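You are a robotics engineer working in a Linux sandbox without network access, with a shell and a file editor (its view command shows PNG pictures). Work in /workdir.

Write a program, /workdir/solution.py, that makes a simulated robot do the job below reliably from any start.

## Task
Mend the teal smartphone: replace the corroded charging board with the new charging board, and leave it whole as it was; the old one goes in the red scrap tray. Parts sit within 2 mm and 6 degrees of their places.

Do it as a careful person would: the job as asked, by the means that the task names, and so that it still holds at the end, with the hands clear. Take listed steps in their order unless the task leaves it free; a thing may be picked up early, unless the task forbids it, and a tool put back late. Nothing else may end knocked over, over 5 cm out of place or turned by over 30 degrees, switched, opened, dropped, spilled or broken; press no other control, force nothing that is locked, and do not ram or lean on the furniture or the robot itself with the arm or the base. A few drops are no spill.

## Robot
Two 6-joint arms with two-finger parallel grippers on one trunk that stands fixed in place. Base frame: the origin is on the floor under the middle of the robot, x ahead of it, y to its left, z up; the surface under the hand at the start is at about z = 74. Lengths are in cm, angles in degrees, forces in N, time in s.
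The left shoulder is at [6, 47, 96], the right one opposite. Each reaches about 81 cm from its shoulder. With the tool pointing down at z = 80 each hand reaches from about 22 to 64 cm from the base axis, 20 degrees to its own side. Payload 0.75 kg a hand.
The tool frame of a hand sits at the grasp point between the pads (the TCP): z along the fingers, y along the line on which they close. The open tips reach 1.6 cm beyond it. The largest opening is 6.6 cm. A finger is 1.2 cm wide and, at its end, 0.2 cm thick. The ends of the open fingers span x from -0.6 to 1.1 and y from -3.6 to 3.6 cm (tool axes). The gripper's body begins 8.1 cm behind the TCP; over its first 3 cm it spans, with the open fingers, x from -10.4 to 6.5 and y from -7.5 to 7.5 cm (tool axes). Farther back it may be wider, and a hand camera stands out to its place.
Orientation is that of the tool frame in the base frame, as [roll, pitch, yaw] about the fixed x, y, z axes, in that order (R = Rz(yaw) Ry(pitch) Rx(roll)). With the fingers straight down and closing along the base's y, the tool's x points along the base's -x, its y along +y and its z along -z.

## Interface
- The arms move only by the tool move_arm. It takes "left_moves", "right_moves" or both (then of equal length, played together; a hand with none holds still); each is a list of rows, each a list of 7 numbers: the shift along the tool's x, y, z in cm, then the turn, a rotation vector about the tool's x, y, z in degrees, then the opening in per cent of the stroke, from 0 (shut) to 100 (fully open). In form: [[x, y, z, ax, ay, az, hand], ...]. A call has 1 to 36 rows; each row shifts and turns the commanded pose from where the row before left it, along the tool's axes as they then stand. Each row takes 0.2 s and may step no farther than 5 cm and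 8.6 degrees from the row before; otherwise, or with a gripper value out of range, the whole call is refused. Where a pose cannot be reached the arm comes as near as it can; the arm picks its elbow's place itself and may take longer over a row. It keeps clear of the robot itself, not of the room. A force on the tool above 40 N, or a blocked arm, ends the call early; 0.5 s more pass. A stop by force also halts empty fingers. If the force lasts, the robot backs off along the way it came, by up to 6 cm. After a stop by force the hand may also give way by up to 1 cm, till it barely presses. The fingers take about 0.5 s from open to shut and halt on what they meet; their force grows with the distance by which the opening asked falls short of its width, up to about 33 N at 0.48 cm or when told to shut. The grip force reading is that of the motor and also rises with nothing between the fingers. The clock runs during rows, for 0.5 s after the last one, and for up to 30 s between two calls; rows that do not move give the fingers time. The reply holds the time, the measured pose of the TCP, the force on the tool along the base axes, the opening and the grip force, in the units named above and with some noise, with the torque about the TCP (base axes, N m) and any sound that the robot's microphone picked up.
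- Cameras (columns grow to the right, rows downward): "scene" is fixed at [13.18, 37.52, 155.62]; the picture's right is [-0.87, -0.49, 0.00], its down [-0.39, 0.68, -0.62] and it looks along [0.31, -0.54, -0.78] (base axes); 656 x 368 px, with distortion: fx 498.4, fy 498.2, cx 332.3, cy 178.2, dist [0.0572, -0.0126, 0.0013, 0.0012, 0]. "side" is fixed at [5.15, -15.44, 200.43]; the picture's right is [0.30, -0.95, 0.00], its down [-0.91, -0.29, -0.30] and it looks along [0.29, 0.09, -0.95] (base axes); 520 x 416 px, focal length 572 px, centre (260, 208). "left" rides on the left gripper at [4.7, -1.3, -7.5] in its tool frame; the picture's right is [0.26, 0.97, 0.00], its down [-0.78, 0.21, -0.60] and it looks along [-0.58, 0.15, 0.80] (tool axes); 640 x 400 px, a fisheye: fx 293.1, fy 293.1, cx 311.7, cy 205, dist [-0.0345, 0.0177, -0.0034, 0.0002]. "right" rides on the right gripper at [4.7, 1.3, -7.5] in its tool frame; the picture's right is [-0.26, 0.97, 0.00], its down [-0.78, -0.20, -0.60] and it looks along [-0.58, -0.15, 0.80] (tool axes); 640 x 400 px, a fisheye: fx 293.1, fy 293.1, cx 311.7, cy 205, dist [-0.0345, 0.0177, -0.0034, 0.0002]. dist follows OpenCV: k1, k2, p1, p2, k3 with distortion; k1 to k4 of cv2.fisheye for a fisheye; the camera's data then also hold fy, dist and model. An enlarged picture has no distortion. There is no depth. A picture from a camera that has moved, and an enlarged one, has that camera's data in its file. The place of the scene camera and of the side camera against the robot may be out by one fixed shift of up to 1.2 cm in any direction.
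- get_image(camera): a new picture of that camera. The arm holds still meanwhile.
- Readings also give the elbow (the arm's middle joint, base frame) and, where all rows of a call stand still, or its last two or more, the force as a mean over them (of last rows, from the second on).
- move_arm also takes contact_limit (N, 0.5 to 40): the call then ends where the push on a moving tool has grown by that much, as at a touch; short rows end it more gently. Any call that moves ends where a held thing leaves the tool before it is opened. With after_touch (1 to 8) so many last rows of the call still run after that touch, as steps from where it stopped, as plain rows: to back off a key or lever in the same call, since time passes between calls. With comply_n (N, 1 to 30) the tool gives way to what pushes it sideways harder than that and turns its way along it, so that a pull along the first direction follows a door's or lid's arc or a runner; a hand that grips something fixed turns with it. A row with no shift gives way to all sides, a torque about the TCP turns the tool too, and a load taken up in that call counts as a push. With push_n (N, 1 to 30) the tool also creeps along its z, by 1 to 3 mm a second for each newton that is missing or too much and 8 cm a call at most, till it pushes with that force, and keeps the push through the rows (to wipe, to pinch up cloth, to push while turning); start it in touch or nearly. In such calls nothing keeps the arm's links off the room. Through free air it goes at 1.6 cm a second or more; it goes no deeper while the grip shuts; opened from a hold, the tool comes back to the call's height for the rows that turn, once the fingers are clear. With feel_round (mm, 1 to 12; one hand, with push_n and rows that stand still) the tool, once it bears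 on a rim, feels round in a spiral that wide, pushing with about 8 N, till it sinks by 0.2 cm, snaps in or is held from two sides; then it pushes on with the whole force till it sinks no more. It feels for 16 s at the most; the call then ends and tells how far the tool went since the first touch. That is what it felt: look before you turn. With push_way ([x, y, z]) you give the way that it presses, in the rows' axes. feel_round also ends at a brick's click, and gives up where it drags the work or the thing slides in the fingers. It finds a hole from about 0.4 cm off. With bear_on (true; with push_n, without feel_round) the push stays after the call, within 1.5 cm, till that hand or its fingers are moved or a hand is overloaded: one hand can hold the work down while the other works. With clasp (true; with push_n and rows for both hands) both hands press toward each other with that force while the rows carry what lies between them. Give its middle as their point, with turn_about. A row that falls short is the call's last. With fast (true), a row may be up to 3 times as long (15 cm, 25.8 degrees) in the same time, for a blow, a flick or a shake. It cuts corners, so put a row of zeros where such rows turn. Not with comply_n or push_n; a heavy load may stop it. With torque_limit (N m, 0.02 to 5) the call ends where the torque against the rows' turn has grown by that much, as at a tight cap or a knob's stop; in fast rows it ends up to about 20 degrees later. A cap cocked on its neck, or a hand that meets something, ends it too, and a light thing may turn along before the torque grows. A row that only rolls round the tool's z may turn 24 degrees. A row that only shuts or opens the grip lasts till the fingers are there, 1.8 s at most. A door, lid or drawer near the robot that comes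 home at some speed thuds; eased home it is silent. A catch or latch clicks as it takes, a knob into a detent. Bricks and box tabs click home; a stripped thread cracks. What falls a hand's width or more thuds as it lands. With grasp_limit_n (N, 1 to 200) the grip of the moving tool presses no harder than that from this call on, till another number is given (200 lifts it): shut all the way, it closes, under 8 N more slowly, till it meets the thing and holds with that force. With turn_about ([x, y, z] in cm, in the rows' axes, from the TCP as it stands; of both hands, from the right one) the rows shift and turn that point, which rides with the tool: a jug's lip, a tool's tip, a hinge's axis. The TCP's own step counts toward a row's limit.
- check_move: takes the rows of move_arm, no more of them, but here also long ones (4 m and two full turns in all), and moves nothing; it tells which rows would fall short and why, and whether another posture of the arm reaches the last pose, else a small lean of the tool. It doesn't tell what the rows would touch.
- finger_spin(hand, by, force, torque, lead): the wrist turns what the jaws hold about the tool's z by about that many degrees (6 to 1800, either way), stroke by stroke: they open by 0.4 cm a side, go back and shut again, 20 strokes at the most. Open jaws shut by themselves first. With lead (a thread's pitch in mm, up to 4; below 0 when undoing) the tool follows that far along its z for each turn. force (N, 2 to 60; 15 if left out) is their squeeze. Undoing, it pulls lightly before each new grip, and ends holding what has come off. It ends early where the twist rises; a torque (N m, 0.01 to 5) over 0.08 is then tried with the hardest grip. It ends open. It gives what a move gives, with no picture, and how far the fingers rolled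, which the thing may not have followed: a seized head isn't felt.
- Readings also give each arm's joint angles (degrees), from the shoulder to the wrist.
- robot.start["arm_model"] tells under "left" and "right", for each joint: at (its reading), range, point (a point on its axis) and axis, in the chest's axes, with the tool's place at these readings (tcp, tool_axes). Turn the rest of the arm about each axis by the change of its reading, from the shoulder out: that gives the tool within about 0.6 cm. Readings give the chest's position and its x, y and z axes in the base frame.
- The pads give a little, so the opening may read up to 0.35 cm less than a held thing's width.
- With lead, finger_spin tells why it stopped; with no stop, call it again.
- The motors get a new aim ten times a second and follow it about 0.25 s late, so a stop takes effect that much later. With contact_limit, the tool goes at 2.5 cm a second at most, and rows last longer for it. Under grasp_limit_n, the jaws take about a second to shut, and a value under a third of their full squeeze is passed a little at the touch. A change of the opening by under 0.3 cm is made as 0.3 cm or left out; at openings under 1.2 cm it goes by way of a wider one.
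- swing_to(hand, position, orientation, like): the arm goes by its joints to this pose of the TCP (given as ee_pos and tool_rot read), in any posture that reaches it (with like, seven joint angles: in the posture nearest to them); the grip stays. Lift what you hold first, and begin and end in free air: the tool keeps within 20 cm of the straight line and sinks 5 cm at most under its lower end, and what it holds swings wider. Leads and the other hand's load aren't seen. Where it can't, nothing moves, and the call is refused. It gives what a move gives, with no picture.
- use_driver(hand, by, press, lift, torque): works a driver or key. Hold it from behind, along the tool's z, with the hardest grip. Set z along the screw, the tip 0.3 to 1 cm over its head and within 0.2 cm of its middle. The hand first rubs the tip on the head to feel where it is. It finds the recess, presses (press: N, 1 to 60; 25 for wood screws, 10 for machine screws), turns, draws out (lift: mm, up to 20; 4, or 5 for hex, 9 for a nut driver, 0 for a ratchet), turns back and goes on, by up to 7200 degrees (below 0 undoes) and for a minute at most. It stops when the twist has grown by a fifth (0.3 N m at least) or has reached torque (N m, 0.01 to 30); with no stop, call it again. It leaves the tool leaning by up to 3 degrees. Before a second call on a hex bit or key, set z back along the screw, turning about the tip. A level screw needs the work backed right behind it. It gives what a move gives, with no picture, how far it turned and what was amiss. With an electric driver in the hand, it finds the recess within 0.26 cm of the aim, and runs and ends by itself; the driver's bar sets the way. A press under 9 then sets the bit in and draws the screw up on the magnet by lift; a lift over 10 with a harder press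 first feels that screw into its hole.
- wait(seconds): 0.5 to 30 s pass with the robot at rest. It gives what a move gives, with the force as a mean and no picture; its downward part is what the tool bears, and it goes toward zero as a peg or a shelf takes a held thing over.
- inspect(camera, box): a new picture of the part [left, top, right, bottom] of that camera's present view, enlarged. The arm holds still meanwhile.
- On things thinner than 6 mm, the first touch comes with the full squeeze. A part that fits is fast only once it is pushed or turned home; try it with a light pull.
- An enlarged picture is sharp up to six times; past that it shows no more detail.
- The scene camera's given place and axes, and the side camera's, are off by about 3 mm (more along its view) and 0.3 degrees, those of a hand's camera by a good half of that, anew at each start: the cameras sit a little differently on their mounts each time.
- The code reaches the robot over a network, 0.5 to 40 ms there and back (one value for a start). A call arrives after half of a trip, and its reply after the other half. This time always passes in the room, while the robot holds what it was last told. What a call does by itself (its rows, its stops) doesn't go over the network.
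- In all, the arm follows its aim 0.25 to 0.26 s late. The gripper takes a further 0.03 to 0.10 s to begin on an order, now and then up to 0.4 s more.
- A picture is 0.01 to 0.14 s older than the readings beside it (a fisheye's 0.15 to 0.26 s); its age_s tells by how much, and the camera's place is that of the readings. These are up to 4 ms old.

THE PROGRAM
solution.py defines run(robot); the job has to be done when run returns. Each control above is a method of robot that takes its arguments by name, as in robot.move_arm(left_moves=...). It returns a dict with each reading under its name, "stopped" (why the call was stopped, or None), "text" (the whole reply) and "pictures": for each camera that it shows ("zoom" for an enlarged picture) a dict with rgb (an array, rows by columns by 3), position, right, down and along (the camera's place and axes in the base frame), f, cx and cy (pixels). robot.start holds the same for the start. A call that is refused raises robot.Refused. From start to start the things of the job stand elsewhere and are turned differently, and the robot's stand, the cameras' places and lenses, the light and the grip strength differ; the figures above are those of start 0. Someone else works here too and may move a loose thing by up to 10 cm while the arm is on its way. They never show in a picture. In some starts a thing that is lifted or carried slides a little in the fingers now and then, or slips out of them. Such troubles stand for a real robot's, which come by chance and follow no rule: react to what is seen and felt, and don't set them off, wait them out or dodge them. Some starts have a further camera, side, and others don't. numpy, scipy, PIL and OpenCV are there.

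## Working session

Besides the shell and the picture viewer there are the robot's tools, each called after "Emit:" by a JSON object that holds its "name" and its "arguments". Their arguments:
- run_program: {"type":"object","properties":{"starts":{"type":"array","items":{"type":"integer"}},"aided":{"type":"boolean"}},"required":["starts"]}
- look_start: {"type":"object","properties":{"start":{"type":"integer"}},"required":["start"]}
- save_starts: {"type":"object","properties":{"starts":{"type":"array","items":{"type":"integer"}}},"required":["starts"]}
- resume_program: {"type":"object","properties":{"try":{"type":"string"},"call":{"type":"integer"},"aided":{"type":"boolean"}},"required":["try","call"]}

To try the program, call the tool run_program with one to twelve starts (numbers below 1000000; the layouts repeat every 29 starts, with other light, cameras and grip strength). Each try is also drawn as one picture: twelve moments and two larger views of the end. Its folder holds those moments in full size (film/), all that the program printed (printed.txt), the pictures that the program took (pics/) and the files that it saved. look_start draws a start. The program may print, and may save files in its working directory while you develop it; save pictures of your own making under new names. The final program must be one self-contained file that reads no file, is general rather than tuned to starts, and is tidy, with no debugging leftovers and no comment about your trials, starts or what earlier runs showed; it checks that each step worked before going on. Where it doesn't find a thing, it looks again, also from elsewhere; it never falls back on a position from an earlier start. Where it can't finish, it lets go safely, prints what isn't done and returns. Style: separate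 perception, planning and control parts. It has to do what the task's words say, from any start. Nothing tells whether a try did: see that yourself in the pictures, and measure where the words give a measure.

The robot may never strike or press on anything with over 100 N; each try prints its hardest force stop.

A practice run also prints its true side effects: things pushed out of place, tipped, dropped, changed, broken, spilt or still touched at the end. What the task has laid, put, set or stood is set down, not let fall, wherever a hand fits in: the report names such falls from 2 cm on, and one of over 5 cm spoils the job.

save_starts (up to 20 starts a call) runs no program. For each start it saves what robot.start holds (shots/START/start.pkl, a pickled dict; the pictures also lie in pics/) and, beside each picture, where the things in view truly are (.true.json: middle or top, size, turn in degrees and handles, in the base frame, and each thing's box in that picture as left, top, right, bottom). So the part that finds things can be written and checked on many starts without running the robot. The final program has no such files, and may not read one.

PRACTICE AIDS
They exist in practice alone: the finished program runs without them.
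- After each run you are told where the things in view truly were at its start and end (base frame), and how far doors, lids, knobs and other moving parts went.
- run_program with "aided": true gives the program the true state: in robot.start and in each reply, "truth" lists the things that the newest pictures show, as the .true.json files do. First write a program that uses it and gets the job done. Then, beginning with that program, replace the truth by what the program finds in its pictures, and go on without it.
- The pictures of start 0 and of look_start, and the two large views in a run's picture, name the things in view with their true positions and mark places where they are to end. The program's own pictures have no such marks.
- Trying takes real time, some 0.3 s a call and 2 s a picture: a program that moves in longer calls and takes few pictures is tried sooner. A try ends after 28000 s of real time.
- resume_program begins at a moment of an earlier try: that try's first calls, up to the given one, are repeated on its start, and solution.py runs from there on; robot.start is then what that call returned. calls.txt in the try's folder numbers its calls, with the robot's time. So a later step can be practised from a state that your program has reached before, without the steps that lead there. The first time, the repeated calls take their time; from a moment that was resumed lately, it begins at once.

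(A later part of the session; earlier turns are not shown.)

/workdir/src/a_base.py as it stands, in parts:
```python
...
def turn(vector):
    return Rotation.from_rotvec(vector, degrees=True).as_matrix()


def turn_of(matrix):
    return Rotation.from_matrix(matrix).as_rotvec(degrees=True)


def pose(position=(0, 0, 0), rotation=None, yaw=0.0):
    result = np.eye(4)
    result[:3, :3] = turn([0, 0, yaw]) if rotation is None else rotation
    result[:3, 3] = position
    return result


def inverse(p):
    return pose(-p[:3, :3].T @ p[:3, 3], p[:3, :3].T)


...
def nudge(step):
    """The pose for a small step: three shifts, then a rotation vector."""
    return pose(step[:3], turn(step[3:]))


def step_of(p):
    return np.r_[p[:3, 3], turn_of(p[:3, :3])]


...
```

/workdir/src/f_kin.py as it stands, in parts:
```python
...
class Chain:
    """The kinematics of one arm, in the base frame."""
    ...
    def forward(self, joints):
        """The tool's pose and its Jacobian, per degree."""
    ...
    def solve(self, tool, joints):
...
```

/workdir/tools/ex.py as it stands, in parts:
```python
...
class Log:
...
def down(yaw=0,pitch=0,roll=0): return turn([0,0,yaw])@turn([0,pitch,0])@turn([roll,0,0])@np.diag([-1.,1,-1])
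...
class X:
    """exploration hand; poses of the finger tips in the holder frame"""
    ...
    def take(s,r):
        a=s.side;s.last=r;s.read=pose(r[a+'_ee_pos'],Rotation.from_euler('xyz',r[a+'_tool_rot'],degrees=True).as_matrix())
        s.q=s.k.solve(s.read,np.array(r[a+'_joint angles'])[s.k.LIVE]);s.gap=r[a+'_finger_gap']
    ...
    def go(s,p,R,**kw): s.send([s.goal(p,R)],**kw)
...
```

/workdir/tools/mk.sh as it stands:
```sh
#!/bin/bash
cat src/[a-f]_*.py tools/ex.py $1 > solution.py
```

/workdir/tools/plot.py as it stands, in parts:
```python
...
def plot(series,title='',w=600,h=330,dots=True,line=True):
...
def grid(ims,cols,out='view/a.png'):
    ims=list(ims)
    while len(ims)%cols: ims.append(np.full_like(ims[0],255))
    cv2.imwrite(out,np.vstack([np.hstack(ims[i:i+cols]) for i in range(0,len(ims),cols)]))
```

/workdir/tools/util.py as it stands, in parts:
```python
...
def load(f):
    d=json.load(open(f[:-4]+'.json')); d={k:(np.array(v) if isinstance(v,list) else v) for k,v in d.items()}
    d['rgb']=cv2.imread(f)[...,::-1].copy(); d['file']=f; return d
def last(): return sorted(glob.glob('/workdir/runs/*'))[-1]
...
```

View /workdir/view/a.png

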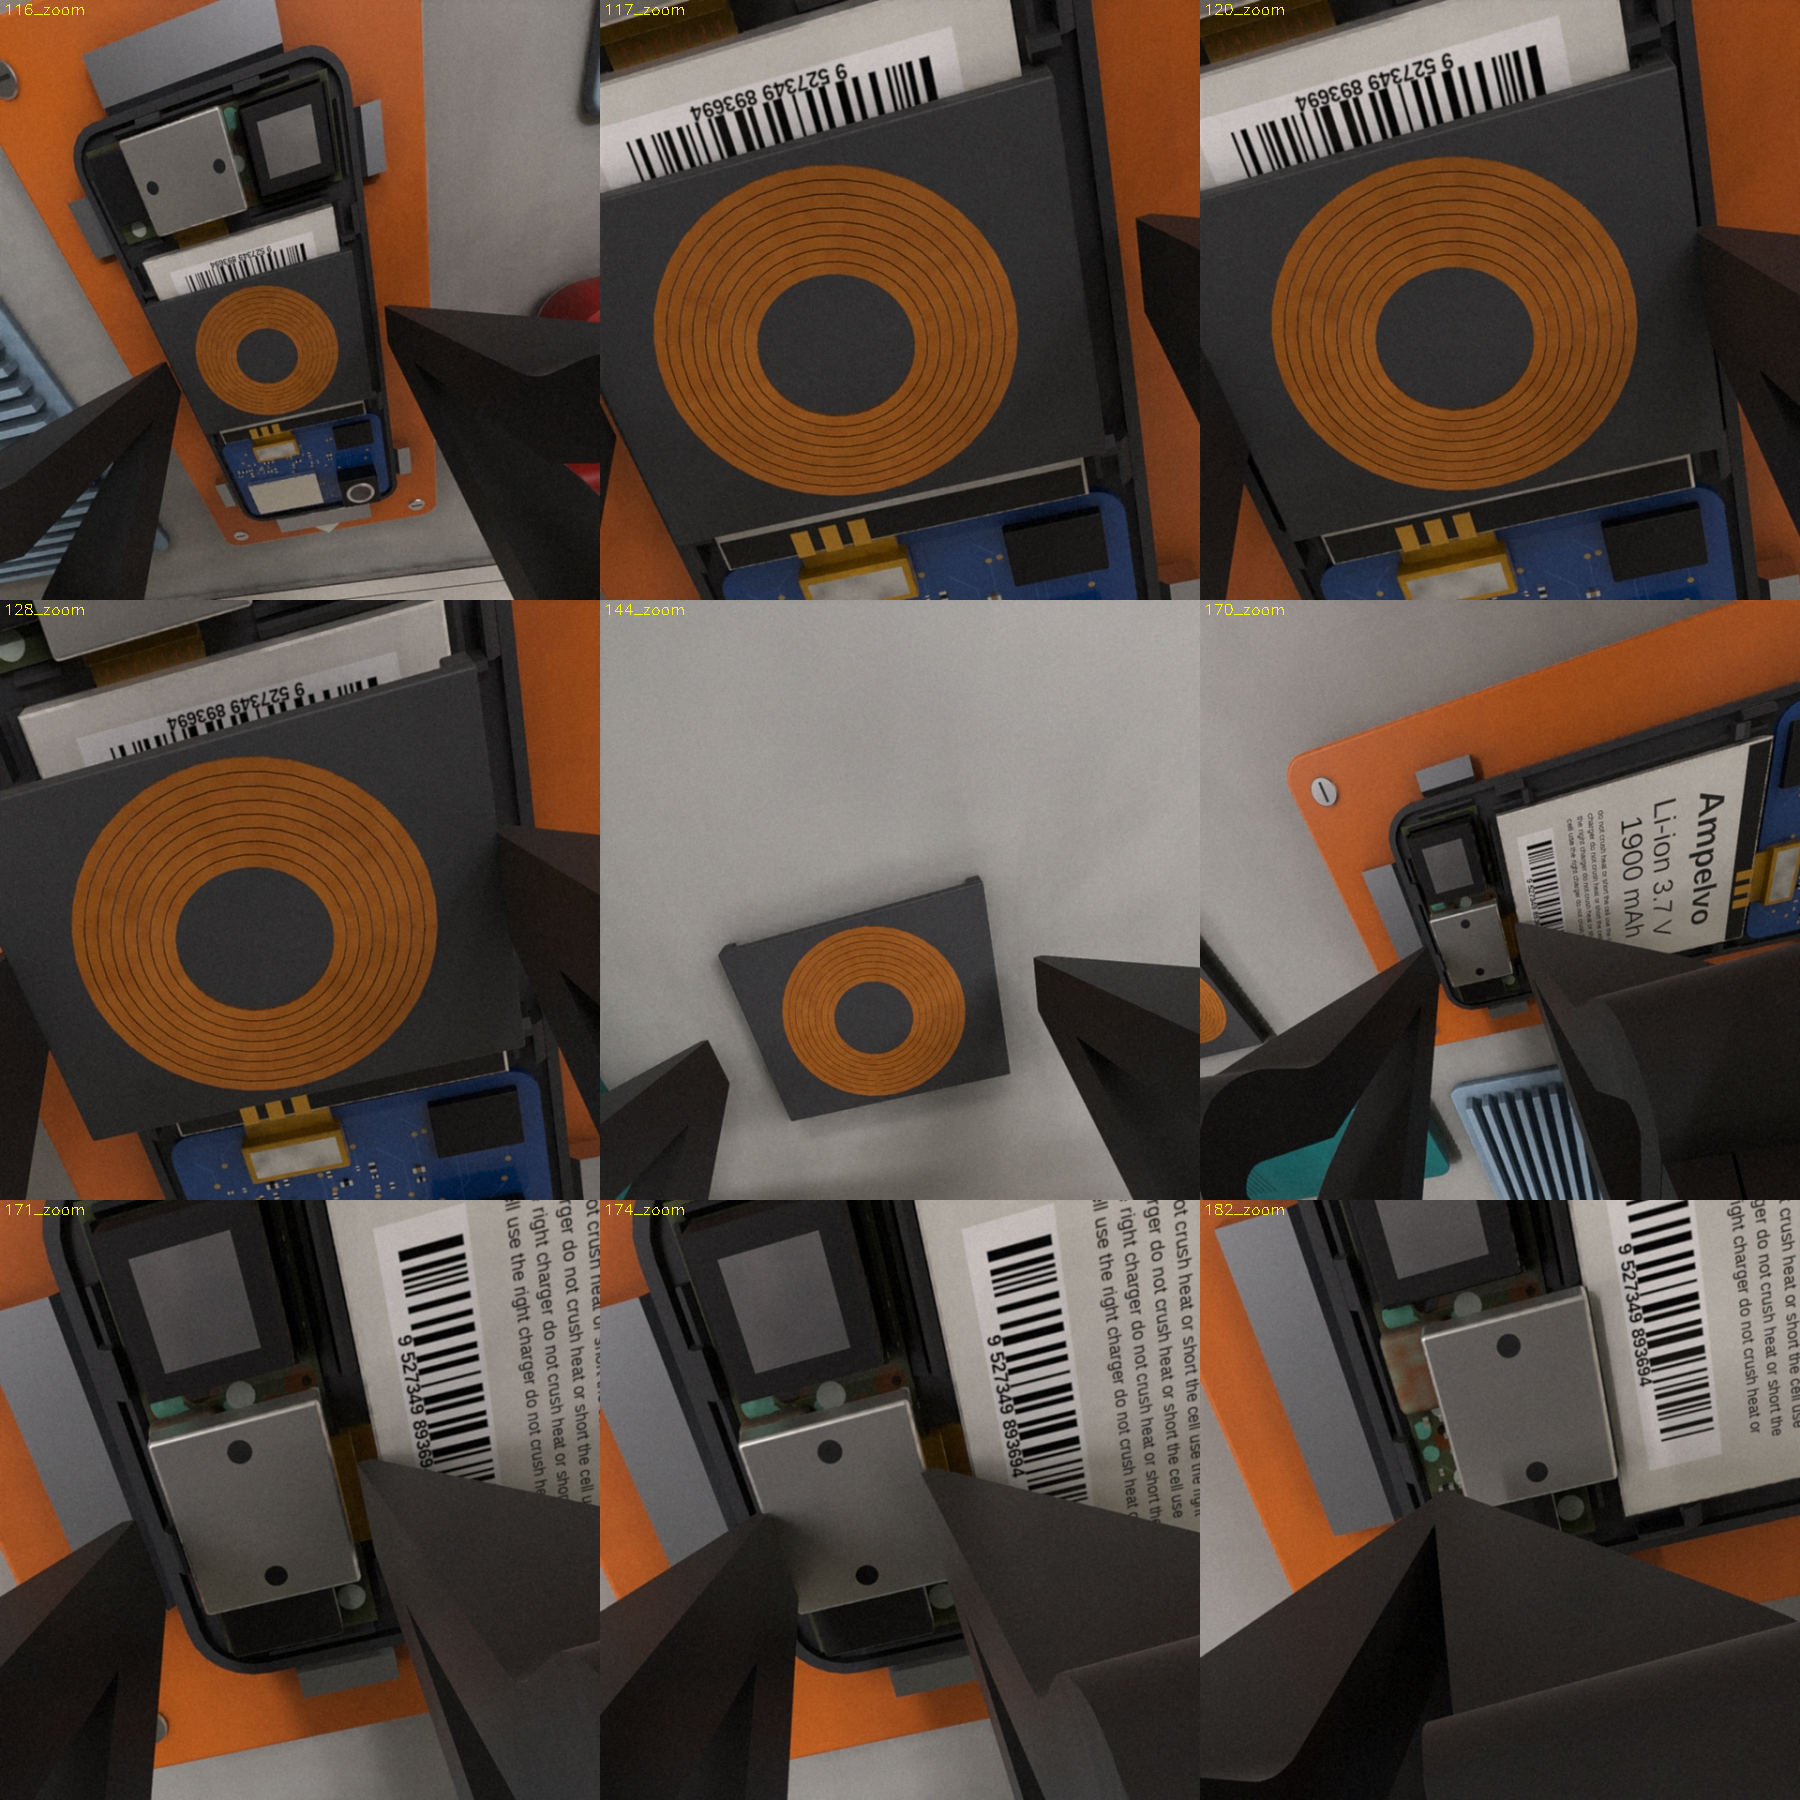

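```bash
cd /workdir; cat > /tmp/p.py <<'EOF'
exec(open('tools/dv.py').read())
from plot import *
D=pickle.load(open('runs/011_start8/data.pkl','rb'))[:227]
st=pickle.load(open('shots/8/start.pkl','rb'));k=Chain(st,'right')
qa=np.array([x[2] for x in D]);q=np.array([x[3] for x in D]);n=np.arange(len(D))
tau=[];tw=[]
for x in D:
    T,J=k.forward(x[3]);Jp=np.degrees(J[:3])/100
    tau.append(-np.linalg.solve(Jp[:,:3],Jp@Jp.T@np.array(x[5])));tw.append(-J[3:,3:].T@np.array(x[6]))
tau=np.c_[tau,tw];tau0=np.array([-(np.degrees(k.forward(x[3])[1][:3,:3]).T@np.array(x[5])/100) for x in D])
ims=[]
for j in range(6):
    ims.append(plot([(qa[:,j]-q[:,j],tau[:,j])],f'joint {j}: tau vs offset',w=480,h=400,line=False))
for j in (1,2):
    ims.append(plot([(n,tau[:,j]),(n,qa[:,j]-q[:,j])],f'joint {j}: tau, offset',w=480,h=400))
grid(ims,4)
EOF
python3 /tmp/p.py
```

```text
(no output)
```

View /workdir/view/a.png

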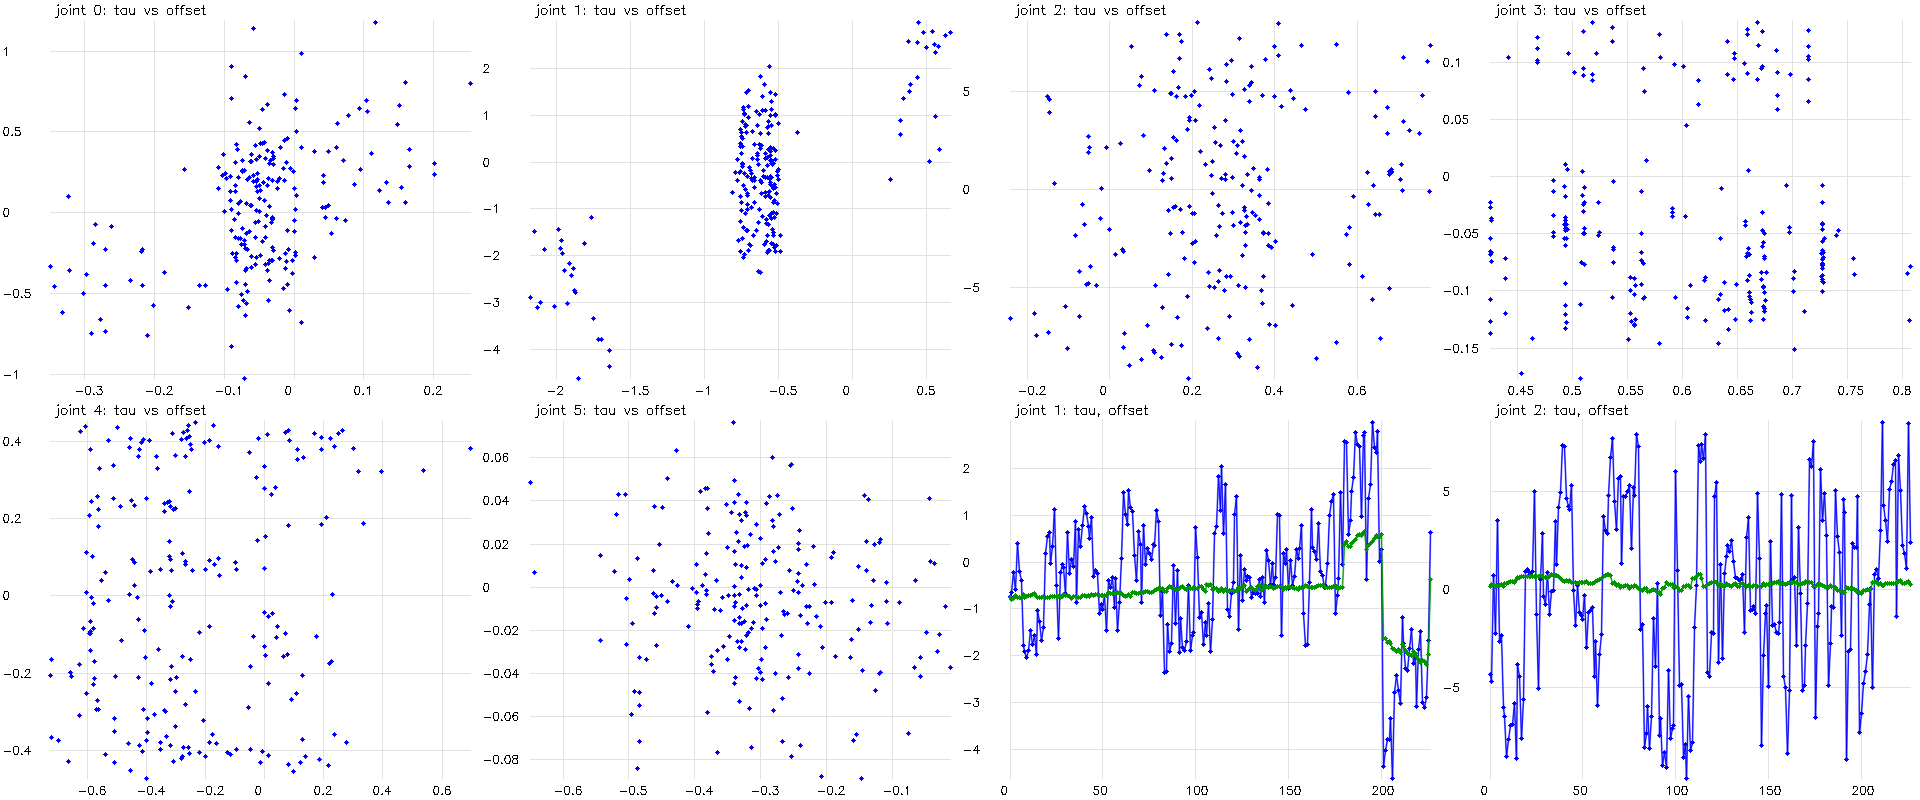

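```bash
cd /workdir; cat > /tmp/c3.py <<'EOF'
def run(robot):
    robot=Log(robot)
    h=X(robot,'right',pose([48.8,-14.5,75.4]))
    h.go([-4,0,8],down(),hold=2)
    data=[]
    def cmd(tag,rows,**k):
        h.take(robot.move_arm(right_moves=[[*r,100] for r in rows],**k))
        data.append((tag,h.q.copy(),h.read.copy(),h.last['right_force'],h.last['right_ft_torque'],h.last['time_s']))
    Z=[0]*6
    for i in range(25): cmd('same',[[0,-1,0,0,0,0],Z,Z,[0,0.5,0,0,0,0],[0,0.5,0,0,0,0]])
    for i in range(35): cmd('ramp',[[0,-1,0,0,0,0],Z,Z,[0,0.5,0,0,0,0],[0,0.51,0,0,0,0]])
    for i in range(25): cmd('z',[[0,0,-2,0,0,0],Z,Z]+[[0,0,0.5,0,0,0]]*4)
    for i in range(25): cmd('z',[[0,0,-3,0,0,0],Z,Z]+[[0,0,0.25,0,0,0]]*12)
    for i in range(25): cmd('z',[[0,0,-3,0,0,0],Z,Z]+[[0,0,3,0,0,0]])
    for i in range(25): cmd('roll',[[0,0,0,0,0,5],[0,0,0,0,0,-5]])
    pickle.dump(data,open('data.pkl','wb'))
    print(h.last['text'])
EOF
tools/mk.sh /tmp/c3.py
```

```text
(no output)
```

Emit:
{"name": "run_program", "arguments": {"starts": [8], "aided": true}}

```text
start 8: the program ran to its end; ended at 284 s after 161 calls; force stops 0; side effects: none; picture: runs/014_start8/film.png
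truly, at the start (base frame, cm): new charging board middle [43.0, -2.0, 75.3], turned -90.0 degrees; smartphone frame middle [48.8, -14.5, 76.0], turned -90.0 degrees; teal back cover middle [48.8, -14.5, 76.3], turned -90.0 degrees; scrap top [53.5, -0.5, 74.4], turned -90.0 degrees; display module middle [45.5, -41.2, 75.3], turned -90.0 degrees; round loudspeaker middle [56.0, -41.2, 75.4], turned -90.0 degrees; earpiece capsule middle [45.5, -47.3, 75.3], turned -90.0 degrees; white torch lamp middle [45.5, -52.0, 75.4], turned -90.0 degrees; grey chassis middle [58.0, -49.0, 75.7], turned -90.0 degrees; rubber keypad middle [45.5, -58.0, 75.4], turned -90.0 degrees; front housing middle [58.0, -58.0, 75.6], turned -90.0 degrees; smartphone leaflet middle [72.3, -15.0, 87.3], turned -93.0 degrees; red scrap tray middle [53.5, -0.5, 75.1], turned -90.0 degrees
truly, at the end (base frame, cm): new charging board middle [43.0, -2.0, 75.3], turned -90.0 degrees; smartphone frame middle [48.8, -14.5, 76.0], turned -90.0 degrees; teal back cover middle [48.8, -14.5, 76.3], turned -90.0 degrees; scrap top [53.5, -0.5, 74.4], turned -90.0 degrees; red scrap tray middle [53.5, -0.5, 75.1], turned -90.0 degrees; smartphone leaflet middle [72.3, -15.0, 87.3], turned -93.0 degrees; display module middle [45.5, -41.2, 75.3], turned -90.0 degrees; round loudspeaker middle [56.0, -41.2, 75.4], turned -90.0 degrees; earpiece capsule middle [45.5, -47.3, 75.3], turned -90.0 degrees; grey chassis middle [58.0, -49.0, 75.7], turned -90.0 degrees; white torch lamp middle [45.5, -52.0, 75.4], turned -90.0 degrees; rubber keypad middle [45.5, -58.0, 75.4], turned -90.0 degrees
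time_s: 284.0
left_ee_pos: [28.61, 4.7, 104.68]
left_tool_rot: [179.5, -0.6, 179.9]
left_force: [-0.2, 0.1, -0.6]
left_ft_torque: [0.02, -0.02, 0.0]
left_finger_gap: 6.59
left_grip_force: 0.0
left_joint angles: [61.8, 26.1, 0.0, 55.6, 0.3, 99.1, 61.6]
left_elbow: [14.79, 30.68, 120.3]
right_ee_pos: [45.33, -14.27, 84.97]
right_tool_rot: [-179.6, 0.4, 179.7]
right_force: [-5.3, -3.6, 0.1]
right_ft_torque: [0.08, -0.25, 0.04]
right_finger_gap: 6.59
right_grip_force: 0.1
right_joint angles: [40.0, 38.2, 0.0, 73.2, -0.6, 68.6, 40.5]
right_elbow: [23.8, -32.1, 115.9]
right joints allow a turn about the tool's z of: [130.0, -210.0]
chest position: [0.01, -0.0, 95.99]
chest axes: [[1.0, 0.0, 0.0], [0.0, 1.0, 0.0], [0.0, 0.0, 1.0]]
```

```bash
cd /workdir; cat > /tmp/p2.py <<'EOF'
exec(open('tools/dv.py').read())
from plot import *
D=pickle.load(open(last()+'/data.pkl','rb'))
q=np.array([x[1] for x in D]);n=np.arange(len(D));P=np.array([x[2][:3,3] for x in D]);F=np.array([x[3] for x in D]);M=np.array([x[4] for x in D])
R=np.array([turn_of(x[2][:3,:3]@D[0][2][:3,:3].T) for x in D])
ims=[plot([(n,q[:,j]-q[0,j]) for j in range(6)],'q',w=960,h=450),plot([(n,P[:,j]-P[0,j]) for j in range(3)],'P',w=960,h=450),plot([(n,F[:,j]) for j in range(3)],'F',w=960,h=450),plot([(n,R[:,j]) for j in range(3)],'R',w=960,h=450)]
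grid(ims,2)
EOF
python3 /tmp/p2.py
```

```text
(no output)
```

View /workdir/view/a.png

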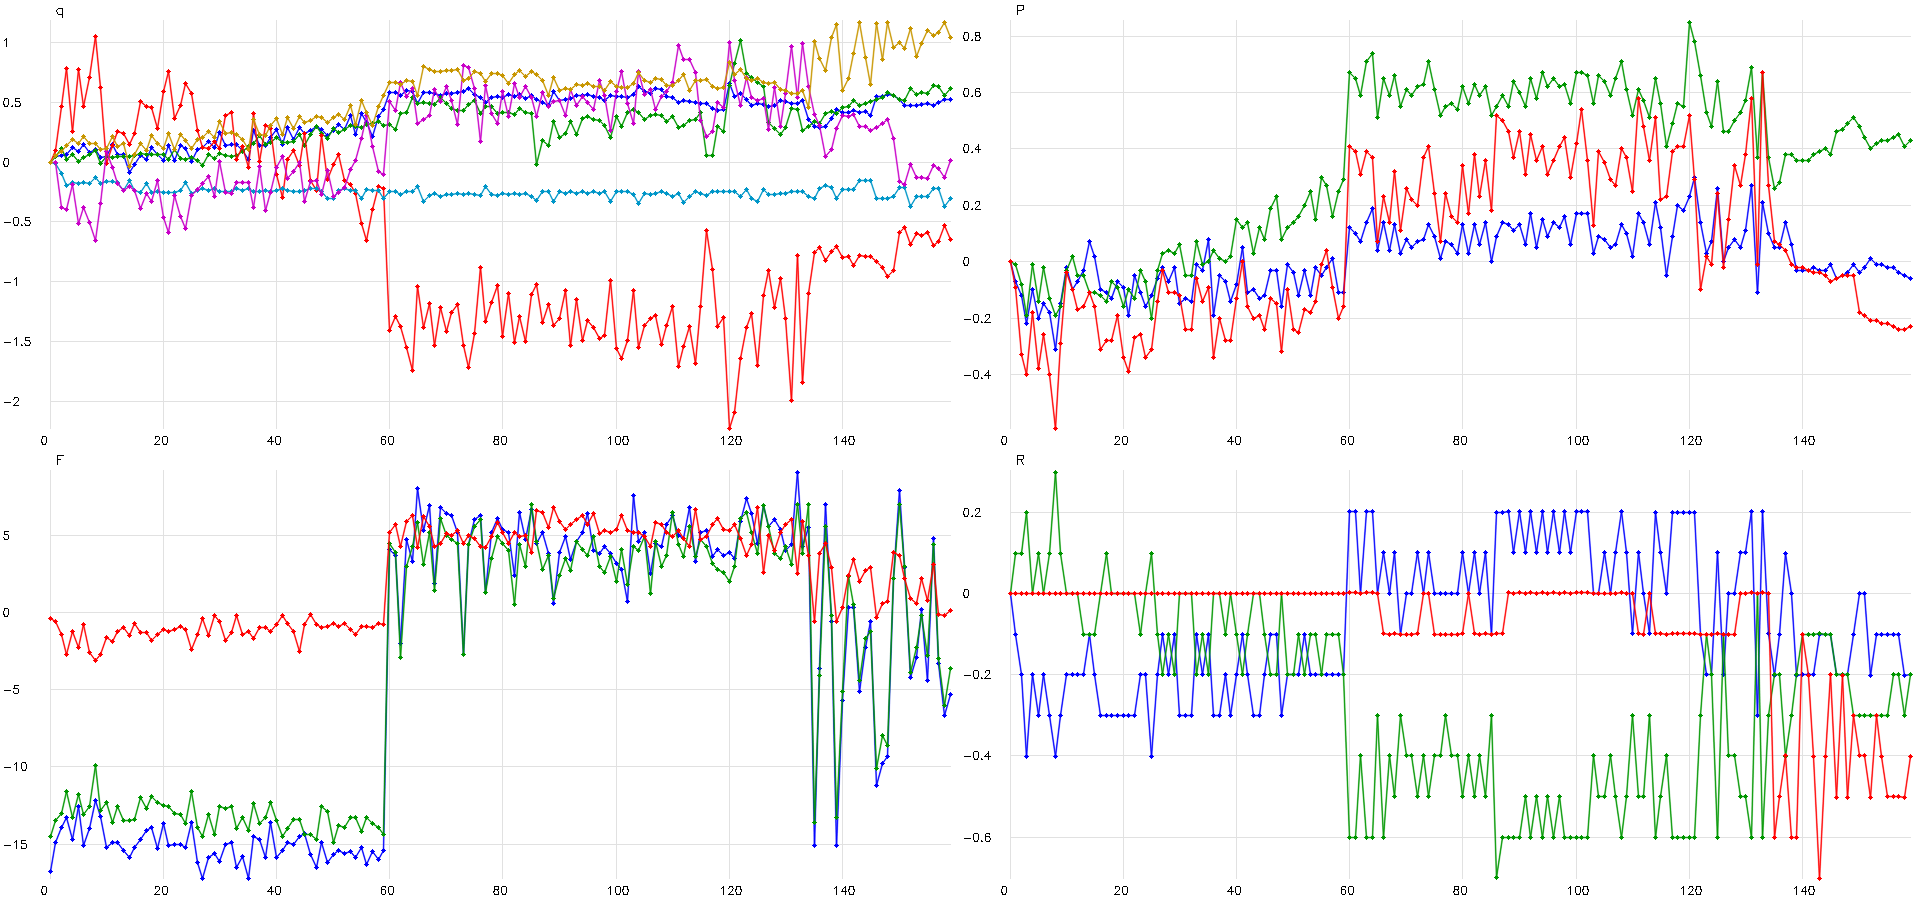

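```bash
cd /workdir; cat > /tmp/c4.py <<'EOF'
import time
def run(robot):
    t=time.time();print('begin',time.strftime('%T'))
    robot.wait(seconds=20);print('wait20',time.time()-t);t=time.time()
    for i in range(10): robot.move_arm(right_moves=[[0,0.2*(-1)**i,0,0,0,0,100]])
    print('10 calls',time.time()-t);t=time.time()
    robot.move_arm(right_moves=[[0,0.2*(-1)**i,0,0,0,0,100] for i in range(36)])
    print('36 rows',time.time()-t);t=time.time()
    for i in range(3): robot.inspect(camera='right',box=[160,0,480,300])
    print('3 zoom',time.time()-t);t=time.time()
    for i in range(3): robot.get_image(camera='right')
    print('3 img',time.time()-t);t=time.time()
    a=np.random.rand(300,300)
    for i in range(300): a@a
    print('cpu',time.time()-t,'end',time.strftime('%T'))
EOF
tools/mk.sh /tmp/c4.py
```

```text
(no output)
```

Emit:
{"name": "run_program", "arguments": {"starts": [1,2,3,4,5,6], "aided": true}}

```text
start 1: the program ran to its end; ended at 36 s after 18 calls; force stops 0; side effects: none; picture: runs/015_start1/film.png
truly, at the start (base frame, cm): new charging board middle [38.0, 18.0, 75.3], turned -90.0 degrees; smartphone frame middle [43.8, 5.5, 76.0], turned -90.0 degrees; teal back cover middle [43.8, 5.5, 76.3], turned -90.0 degrees; scrap top [48.5, 19.5, 74.4], turned -90.0 degrees; red scrap tray middle [48.5, 19.5, 75.1], turned -90.0 degrees; display module middle [40.5, -21.2, 75.3], turned -90.0 degrees; smartphone leaflet middle [71.0, 5.8, 87.3], turned -89.0 degrees; earpiece capsule middle [40.5, -27.3, 75.3], turned -90.0 degrees; round loudspeaker middle [51.0, -21.2, 75.4], turned -90.0 degrees
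truly, at the end (base frame, cm): new charging board middle [38.0, 18.0, 75.3], turned -90.0 degrees; smartphone frame middle [43.8, 5.5, 76.0], turned -90.0 degrees; teal back cover middle [43.8, 5.5, 76.3], turned -90.0 degrees; scrap top [48.5, 19.5, 74.4], turned -90.0 degrees; red scrap tray middle [48.5, 19.5, 75.1], turned -90.0 degrees; display module middle [40.5, -21.2, 75.3], turned -90.0 degrees; smartphone leaflet middle [71.0, 5.8, 87.3], turned -89.0 degrees; earpiece capsule middle [40.5, -27.3, 75.3], turned -90.0 degrees; round loudspeaker middle [51.0, -21.2, 75.4], turned -90.0 degrees
begin 08:30:36
wait20 12.455608367919922
10 calls 7.43839168548584
36 rows 4.807043075561523
3 zoom 5.816306829452515
3 img 3.980820655822754
cpu 0.24567842483520508 end 08:31:10

start 2: the program ran to its end; ended at 36 s after 18 calls; force stops 0; side effects: none; picture: runs/015_start2/film.png
truly, at the start (base frame, cm): new charging board middle [38.0, 13.0, 75.3], turned -90.0 degrees; smartphone frame middle [43.8, 0.5, 76.0], turned -90.0 degrees; teal back cover middle [43.8, 0.5, 76.3], turned -90.0 degrees; scrap top [48.5, 14.5, 74.4], turned -90.0 degrees; display module middle [40.5, -26.2, 75.3], turned -90.0 degrees; red scrap tray middle [48.5, 14.5, 75.1], turned -90.0 degrees; earpiece capsule middle [40.5, -32.3, 75.3], turned -90.0 degrees; round loudspeaker middle [51.0, -26.2, 75.4], turned -90.0 degrees; white torch lamp middle [40.5, -37.0, 75.4], turned -90.0 degrees; grey chassis middle [53.0, -34.0, 75.7], turned -90.0 degrees; rubber keypad middle [40.5, -43.0, 75.4], turned -90.0 degrees; smartphone leaflet middle [72.2, -1.3, 87.3], turned -91.0 degrees
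truly, at the end (base frame, cm): new charging board middle [38.0, 13.0, 75.3], turned -90.0 degrees; smartphone frame middle [43.8, 0.5, 76.0], turned -90.0 degrees; teal back cover middle [43.8, 0.5, 76.3], turned -90.0 degrees; scrap top [48.5, 14.5, 74.4], turned -90.0 degrees; display module middle [40.5, -26.2, 75.3], turned -90.0 degrees; red scrap tray middle [48.5, 14.5, 75.1], turned -90.0 degrees; earpiece capsule middle [40.5, -32.3, 75.3], turned -90.0 degrees; round loudspeaker middle [51.0, -26.2, 75.4], turned -90.0 degrees; white torch lamp middle [40.5, -37.0, 75.4], turned -90.0 degrees; grey chassis middle [53.0, -34.0, 75.7], turned -90.0 degrees; rubber keypad middle [40.5, -43.0, 75.4], turned -90.0 degrees; smartphone leaflet middle [72.2, -1.3, 87.3], turned -91.0 degrees
begin 08:30:33
wait20 10.29200267791748
10 calls 7.496533632278442
36 rows 5.327615737915039
3 zoom 4.513258695602417
3 img 4.979376316070557
cpu 0.29453277587890625 end 08:31:06

start 3: the program ran to its end; ended at 36 s after 18 calls; force stops 0; side effects: none; picture: runs/015_start3/film.png
truly, at the start (base frame, cm): new charging board middle [43.0, 3.0, 75.3], turned -90.0 degrees; smartphone frame middle [48.8, -9.5, 76.0], turned -90.0 degrees; teal back cover middle [48.8, -9.5, 76.3], turned -90.0 degrees; scrap top [53.5, 4.5, 74.4], turned -90.0 degrees; display module middle [45.5, -36.2, 75.3], turned -90.0 degrees; earpiece capsule middle [45.5, -42.3, 75.3], turned -90.0 degrees; round loudspeaker middle [56.0, -36.2, 75.4], turned -90.0 degrees; white torch lamp middle [45.5, -47.0, 75.4], turned -90.0 degrees; grey chassis middle [58.0, -44.0, 75.7], turned -90.0 degrees; red scrap tray middle [53.5, 4.5, 75.1], turned -90.0 degrees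; rubber keypad middle [45.5, -53.0, 75.4], turned -90.0 degrees; smartphone leaflet middle [77.2, -13.9, 87.3], turned -77.0 degrees
truly, at the end (base frame, cm): new charging board middle [43.0, 3.0, 75.3], turned -90.0 degrees; smartphone frame middle [48.8, -9.5, 76.0], turned -90.0 degrees; teal back cover middle [48.8, -9.5, 76.3], turned -90.0 degrees; scrap top [53.5, 4.5, 74.4], turned -90.0 degrees; display module middle [45.5, -36.2, 75.3], turned -90.0 degrees; earpiece capsule middle [45.5, -42.3, 75.3], turned -90.0 degrees; round loudspeaker middle [56.0, -36.2, 75.4], turned -90.0 degrees; white torch lamp middle [45.5, -47.0, 75.4], turned -90.0 degrees; grey chassis middle [58.0, -44.0, 75.7], turned -90.0 degrees; red scrap tray middle [53.5, 4.5, 75.1], turned -90.0 degrees; rubber keypad middle [45.5, -53.0, 75.4], turned -90.0 degrees; smartphone leaflet middle [77.2, -13.9, 87.3], turned -77.0 degrees
begin 08:30:56
wait20 11.246230840682983
10 calls 7.76039719581604
36 rows 5.685724973678589
3 zoom 4.270197629928589
3 img 3.435962200164795
cpu 0.23997235298156738 end 08:31:29

start 4: the program ran to its end; ended at 36 s after 18 calls; force stops 0; side effects: none; picture: runs/015_start4/film.png
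truly, at the start (base frame, cm): new charging board middle [38.0, 8.0, 75.3], turned -90.0 degrees; smartphone frame middle [43.8, -4.5, 76.0], turned -90.0 degrees; teal back cover middle [43.8, -4.5, 76.3], turned -90.0 degrees; scrap top [30.1, 4.9, 74.4], turned 100.0 degrees; display module middle [40.5, -31.2, 75.3], turned -90.0 degrees; round loudspeaker middle [51.0, -31.2, 75.4], turned -90.0 degrees; earpiece capsule middle [40.5, -37.3, 75.3], turned -90.0 degrees; red scrap tray middle [30.1, 4.9, 75.1], turned 100.0 degrees; white torch lamp middle [40.5, -42.0, 75.4], turned -90.0 degrees; grey chassis middle [53.0, -39.0, 75.7], turned -90.0 degrees; smartphone leaflet middle [70.7, -6.4, 87.3], turned -85.0 degrees; rubber keypad middle [40.5, -48.0, 75.4], turned -90.0 degrees; front housing middle [53.0, -48.0, 75.6], turned -90.0 degrees
truly, at the end (base frame, cm): new charging board middle [38.0, 8.0, 75.3], turned -90.0 degrees; smartphone frame middle [43.8, -4.5, 76.0], turned -90.0 degrees; teal back cover middle [43.8, -4.5, 76.3], turned -90.0 degrees; scrap top [30.1, 4.9, 74.4], turned 100.0 degrees; display module middle [40.5, -31.2, 75.3], turned -90.0 degrees; round loudspeaker middle [51.0, -31.2, 75.4], turned -90.0 degrees; earpiece capsule middle [40.5, -37.3, 75.3], turned -90.0 degrees; red scrap tray middle [30.1, 4.9, 75.1], turned 100.0 degrees; white torch lamp middle [40.5, -42.0, 75.4], turned -90.0 degrees; grey chassis middle [53.0, -39.0, 75.7], turned -90.0 degrees; smartphone leaflet middle [70.7, -6.4, 87.3], turned -85.0 degrees; rubber keypad middle [40.5, -48.0, 75.4], turned -90.0 degrees; front housing middle [53.0, -48.0, 75.6], turned -90.0 degrees
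begin 08:30:58
wait20 11.605279207229614
10 calls 7.466762065887451
36 rows 4.881539583206177
3 zoom 4.394477367401123
3 img 3.2504119873046875
cpu 0.24531960487365723 end 08:31:30

start 5: the program ran to its end; ended at 35 s after 18 calls; force stops 0; side effects: none; picture: runs/015_start5/film.png
truly, at the start (base frame, cm): new charging board middle [43.0, 8.0, 75.3], turned -90.0 degrees; smartphone frame middle [48.8, -4.5, 76.0], turned -90.0 degrees; teal back cover middle [48.8, -4.5, 76.3], turned -90.0 degrees; scrap top [53.5, 9.5, 74.4], turned -90.0 degrees; red scrap tray middle [53.5, 9.5, 75.1], turned -90.0 degrees; display module middle [45.5, -31.2, 75.3], turned -90.0 degrees; earpiece capsule middle [45.5, -37.3, 75.3], turned -90.0 degrees; round loudspeaker middle [56.0, -31.2, 75.4], turned -90.0 degrees; white torch lamp middle [45.5, -42.0, 75.4], turned -90.0 degrees
truly, at the end (base frame, cm): new charging board middle [43.0, 8.0, 75.3], turned -90.0 degrees; smartphone frame middle [48.8, -4.5, 76.0], turned -90.0 degrees; teal back cover middle [48.8, -4.5, 76.3], turned -90.0 degrees; scrap top [53.5, 9.5, 74.4], turned -90.0 degrees; red scrap tray middle [53.5, 9.5, 75.1], turned -90.0 degrees; display module middle [45.5, -31.2, 75.3], turned -90.0 degrees; earpiece capsule middle [45.5, -37.3, 75.3], turned -90.0 degrees; round loudspeaker middle [56.0, -31.2, 75.4], turned -90.0 degrees; white torch lamp middle [45.5, -42.0, 75.4], turned -90.0 degrees
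begin 08:30:36
wait20 9.710199117660522
10 calls 7.086109399795532
36 rows 4.913583517074585
3 zoom 5.526323318481445
3 img 4.754208564758301
cpu 0.26079297065734863 end 08:31:08

start 6: the program ran to its end; ended at 36 s after 18 calls; force stops 0; side effects: none; picture: runs/015_start6/film.png
truly, at the start (base frame, cm): new charging board middle [43.0, 18.0, 75.3], turned -90.0 degrees; smartphone frame middle [48.8, 5.5, 76.0], turned -90.0 degrees; teal back cover middle [48.8, 5.5, 76.3], turned -90.0 degrees; scrap top [53.5, 19.5, 74.4], turned -90.0 degrees; display module middle [45.5, -21.2, 75.3], turned -90.0 degrees; earpiece capsule middle [45.5, -27.3, 75.3], turned -90.0 degrees; round loudspeaker middle [56.0, -21.2, 75.4], turned -90.0 degrees; white torch lamp middle [45.5, -32.0, 75.4], turned -90.0 degrees; red scrap tray middle [53.5, 19.5, 75.1], turned -90.0 degrees; grey chassis middle [58.0, -29.0, 75.7], turned -90.0 degrees; rubber keypad middle [45.5, -38.0, 75.4], turned -90.0 degrees
truly, at the end (base frame, cm): new charging board middle [43.0, 18.0, 75.3], turned -90.0 degrees; smartphone frame middle [48.8, 5.5, 76.0], turned -90.0 degrees; teal back cover middle [48.8, 5.5, 76.3], turned -90.0 degrees; scrap top [53.5, 19.5, 74.4], turned -90.0 degrees; display module middle [45.5, -21.2, 75.3], turned -90.0 degrees; earpiece capsule middle [45.5, -27.3, 75.3], turned -90.0 degrees; round loudspeaker middle [56.0, -21.2, 75.4], turned -90.0 degrees; white torch lamp middle [45.5, -32.0, 75.4], turned -90.0 degrees; red scrap tray middle [53.5, 19.5, 75.1], turned -90.0 degrees; grey chassis middle [58.0, -29.0, 75.7], turned -90.0 degrees; rubber keypad middle [45.5, -38.0, 75.4], turned -90.0 degrees
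begin 08:30:34
wait20 11.332800149917603
10 calls 7.269166707992554
36 rows 5.0898871421813965
3 zoom 5.449073314666748
3 img 4.441448211669922
cpu 0.24693632125854492 end 08:31:07
```

```bash
cd /workdir; for d in $(ls -d runs/* | tail -6); do echo $d; cat $d/printed.txt | tr '\n' ';'; echo; done
```

```text
runs/015_start1
begin 08:30:36;wait20 12.455608367919922;10 calls 7.43839168548584;36 rows 4.807043075561523;3 zoom 5.816306829452515;3 img 3.980820655822754;cpu 0.24567842483520508 end 08:31:10;
runs/015_start2
begin 08:30:33;wait20 10.29200267791748;10 calls 7.496533632278442;36 rows 5.327615737915039;3 zoom 4.513258695602417;3 img 4.979376316070557;cpu 0.29453277587890625 end 08:31:06;
runs/015_start3
begin 08:30:56;wait20 11.246230840682983;10 calls 7.76039719581604;36 rows 5.685724973678589;3 zoom 4.270197629928589;3 img 3.435962200164795;cpu 0.23997235298156738 end 08:31:29;
runs/015_start4
begin 08:30:58;wait20 11.605279207229614;10 calls 7.466762065887451;36 rows 4.881539583206177;3 zoom 4.394477367401123;3 img 3.2504119873046875;cpu 0.24531960487365723 end 08:31:30;
runs/015_start5
begin 08:30:36;wait20 9.710199117660522;10 calls 7.086109399795532;36 rows 4.913583517074585;3 zoom 5.526323318481445;3 img 4.754208564758301;cpu 0.26079297065734863 end 08:31:08;
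runs/015_start6
begin 08:30:34;wait20 11.332800149917603;10 calls 7.269166707992554;36 rows 5.0898871421813965;3 zoom 5.449073314666748;3 img 4.441448211669922;cpu 0.24693632125854492 end 08:31:07;
```

```bash
cd /workdir; cat > /tmp/p.py <<'EOF'
exec(open('tools/dv.py').read())
from plot import *
st=pickle.load(open('shots/8/start.pkl','rb'));k=Chain(st,'right')
def taus(q,F,M):
    T,J=k.forward(q);w=-T[:3,2]*20
    Jw=np.degrees(J[:3,:3])+np.cross(J[3:,:3].T,w).T
    return np.r_[-Jw.T@np.array(F)/100,-J[3:,3:].T@np.array(M)]
D=pickle.load(open('runs/011_start8/data.pkl','rb'))[:227]
qa=np.array([x[2] for x in D]);q=np.array([x[3] for x in D]);n=np.arange(len(D))
tau=np.array([taus(x[3],x[5],x[6]) for x in D])
ims=[plot([(qa[:,j]-q[:,j],tau[:,j])],f'joint {j}: tau vs offset',w=480,h=400,line=False) for j in (0,1)]
D=pickle.load(open('runs/012_start8/data.pkl','rb'))
q=np.array([x[1] for x in D]);tau=np.array([taus(x[1],x[3],x[4]) for x in D])
for j in range(6):
    ims.append(plot([(q[a:b,j]-q[a,j],tau[a:b,j]) for a,b in((0,40),(169,190))],f'creep joint {j}: tau vs q',w=480,h=400,line=False))
n=np.arange(len(D))
for j in (0,1,2,4): ims.append(plot([(n,tau[:,j])],f'tau {j}',w=480,h=400))
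grid(ims,4)
EOF
python3 /tmp/p.py
```

```text
(no output)
```

View /workdir/view/a.png

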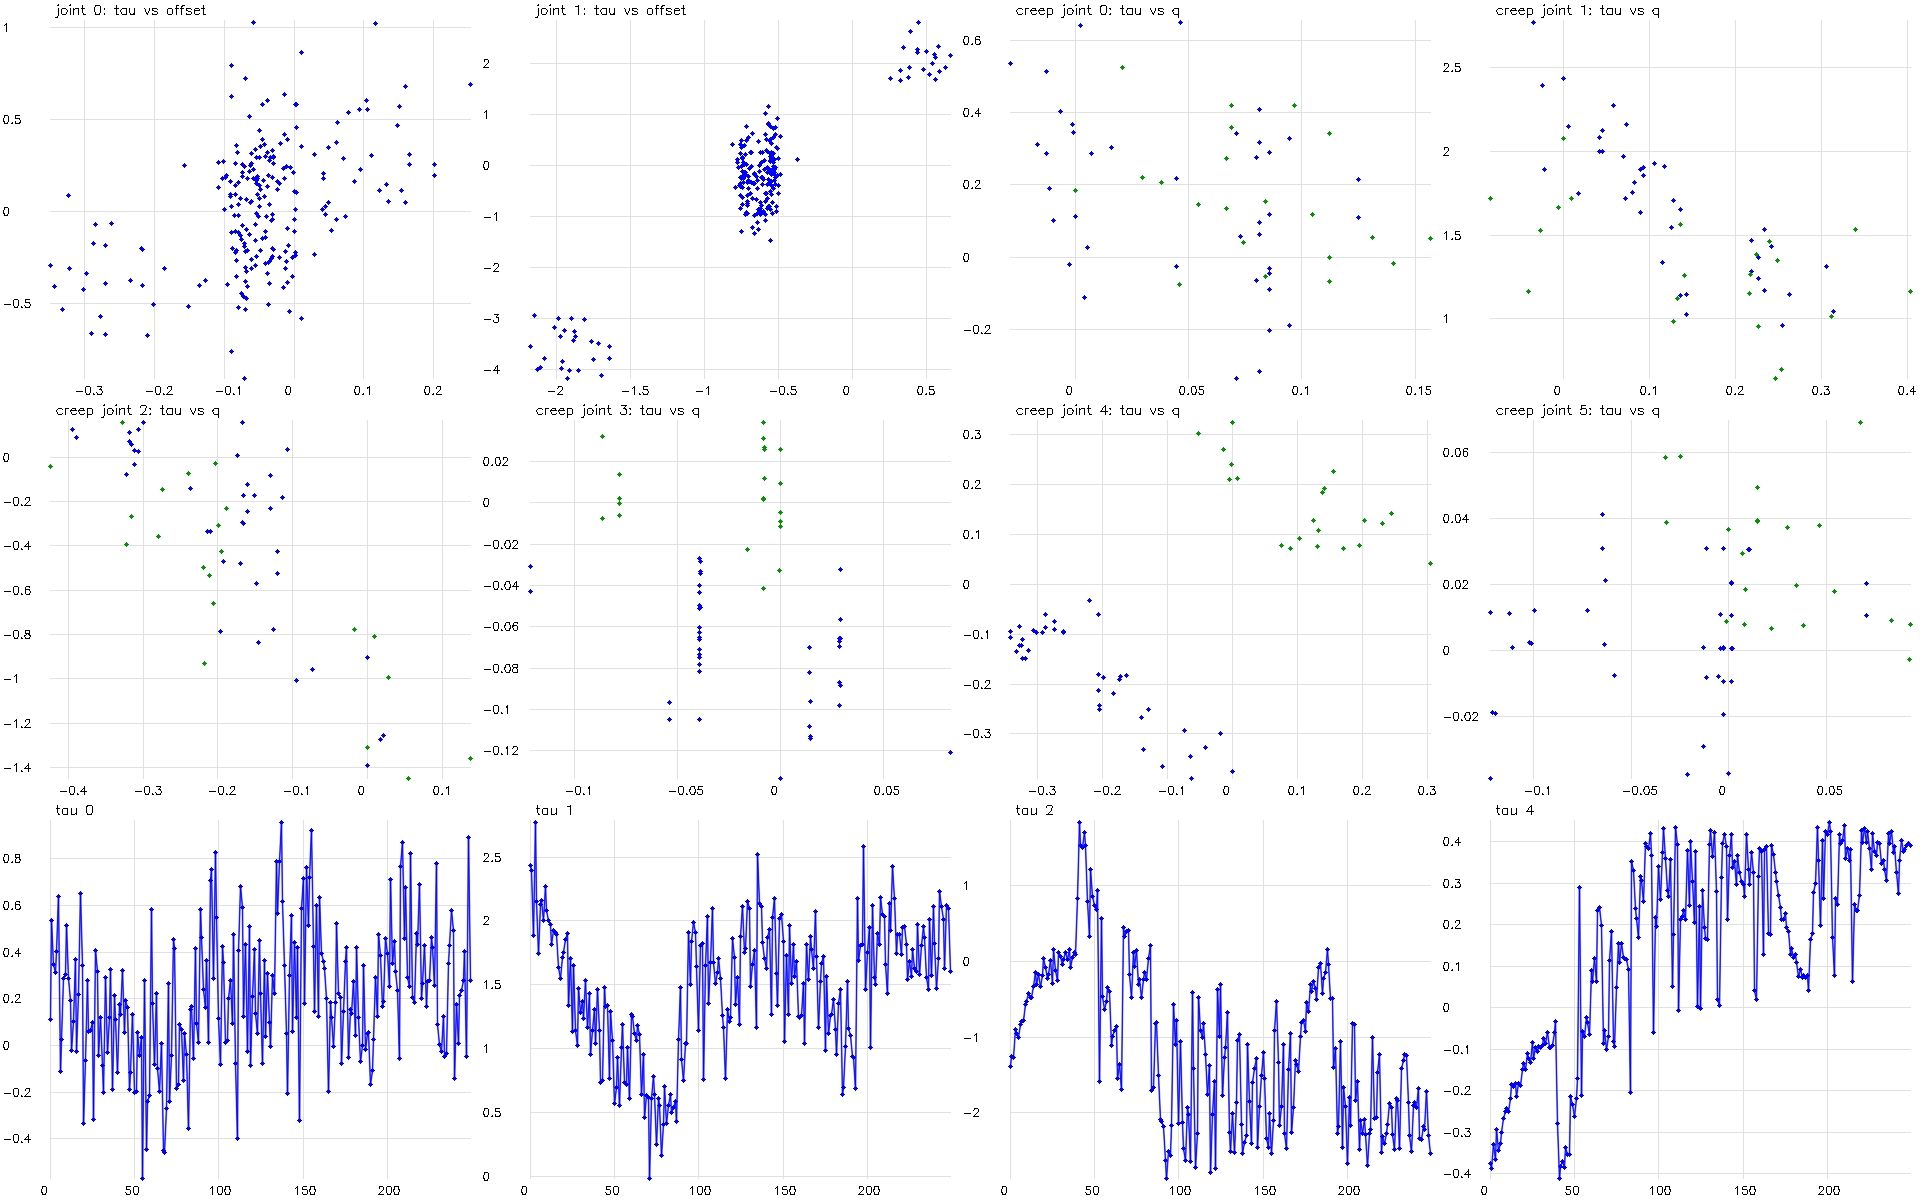

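```bash
cd /workdir; cat > /tmp/p.py <<'EOF'
exec(open('tools/dv.py').read())
from plot import *
st=pickle.load(open('shots/8/start.pkl','rb'));k=Chain(st,'right')
D=pickle.load(open('runs/011_start8/data.pkl','rb'))
rows=[]
for i in range(1,len(D)):
    a=k.forward(D[i-1][2])[0];qa=D[i][2];R=[]
    qs=[qa]
    if D[i][0]:
        qd=qa.copy();qd[1]+=0.6*np.sign(D[i-1][3][1]-0.7-qa[1]+1e-9);qs=[qd,qa]
    for q in qs:
        nx=k.forward(q)[0];R.append(step_of(inverse(a)@nx));a=nx
    rows.append(R)
q=np.array([x[3] for x in D])[1:];n=np.arange(len(q));ims=[]
H={'exact':lambda r:nudge(r),'post':lambda r:pose(turn(r[3:])@r[:3],turn(r[3:])),'half':lambda r:pose(turn(r[3:]/2)@r[:3],turn(r[3:])),'2steps':lambda r:nudge(r/2)@nudge(r/2),
'round2':lambda r:nudge(np.r_[r[:3].round(2),r[3:].round(2)]),'euler':lambda r:pose(r[:3],Rotation.from_euler('xyz',r[3:],degrees=True).as_matrix())}
for nm,f in H.items():
    a=k.forward(D[0][2])[0];O=[];qq=D[0][2]
    for R,m in zip(rows,q):
        for r in R: a=a@f(r)
        qq=k.solve(a,qq);O.append(qq-m)
    O=np.array(O);ims.append(plot([(n,O[:,j]) for j in range(6)],nm,w=640,h=420,dots=False))
grid(ims,3)
EOF
python3 /tmp/p.py
```

```text
(no output)
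```

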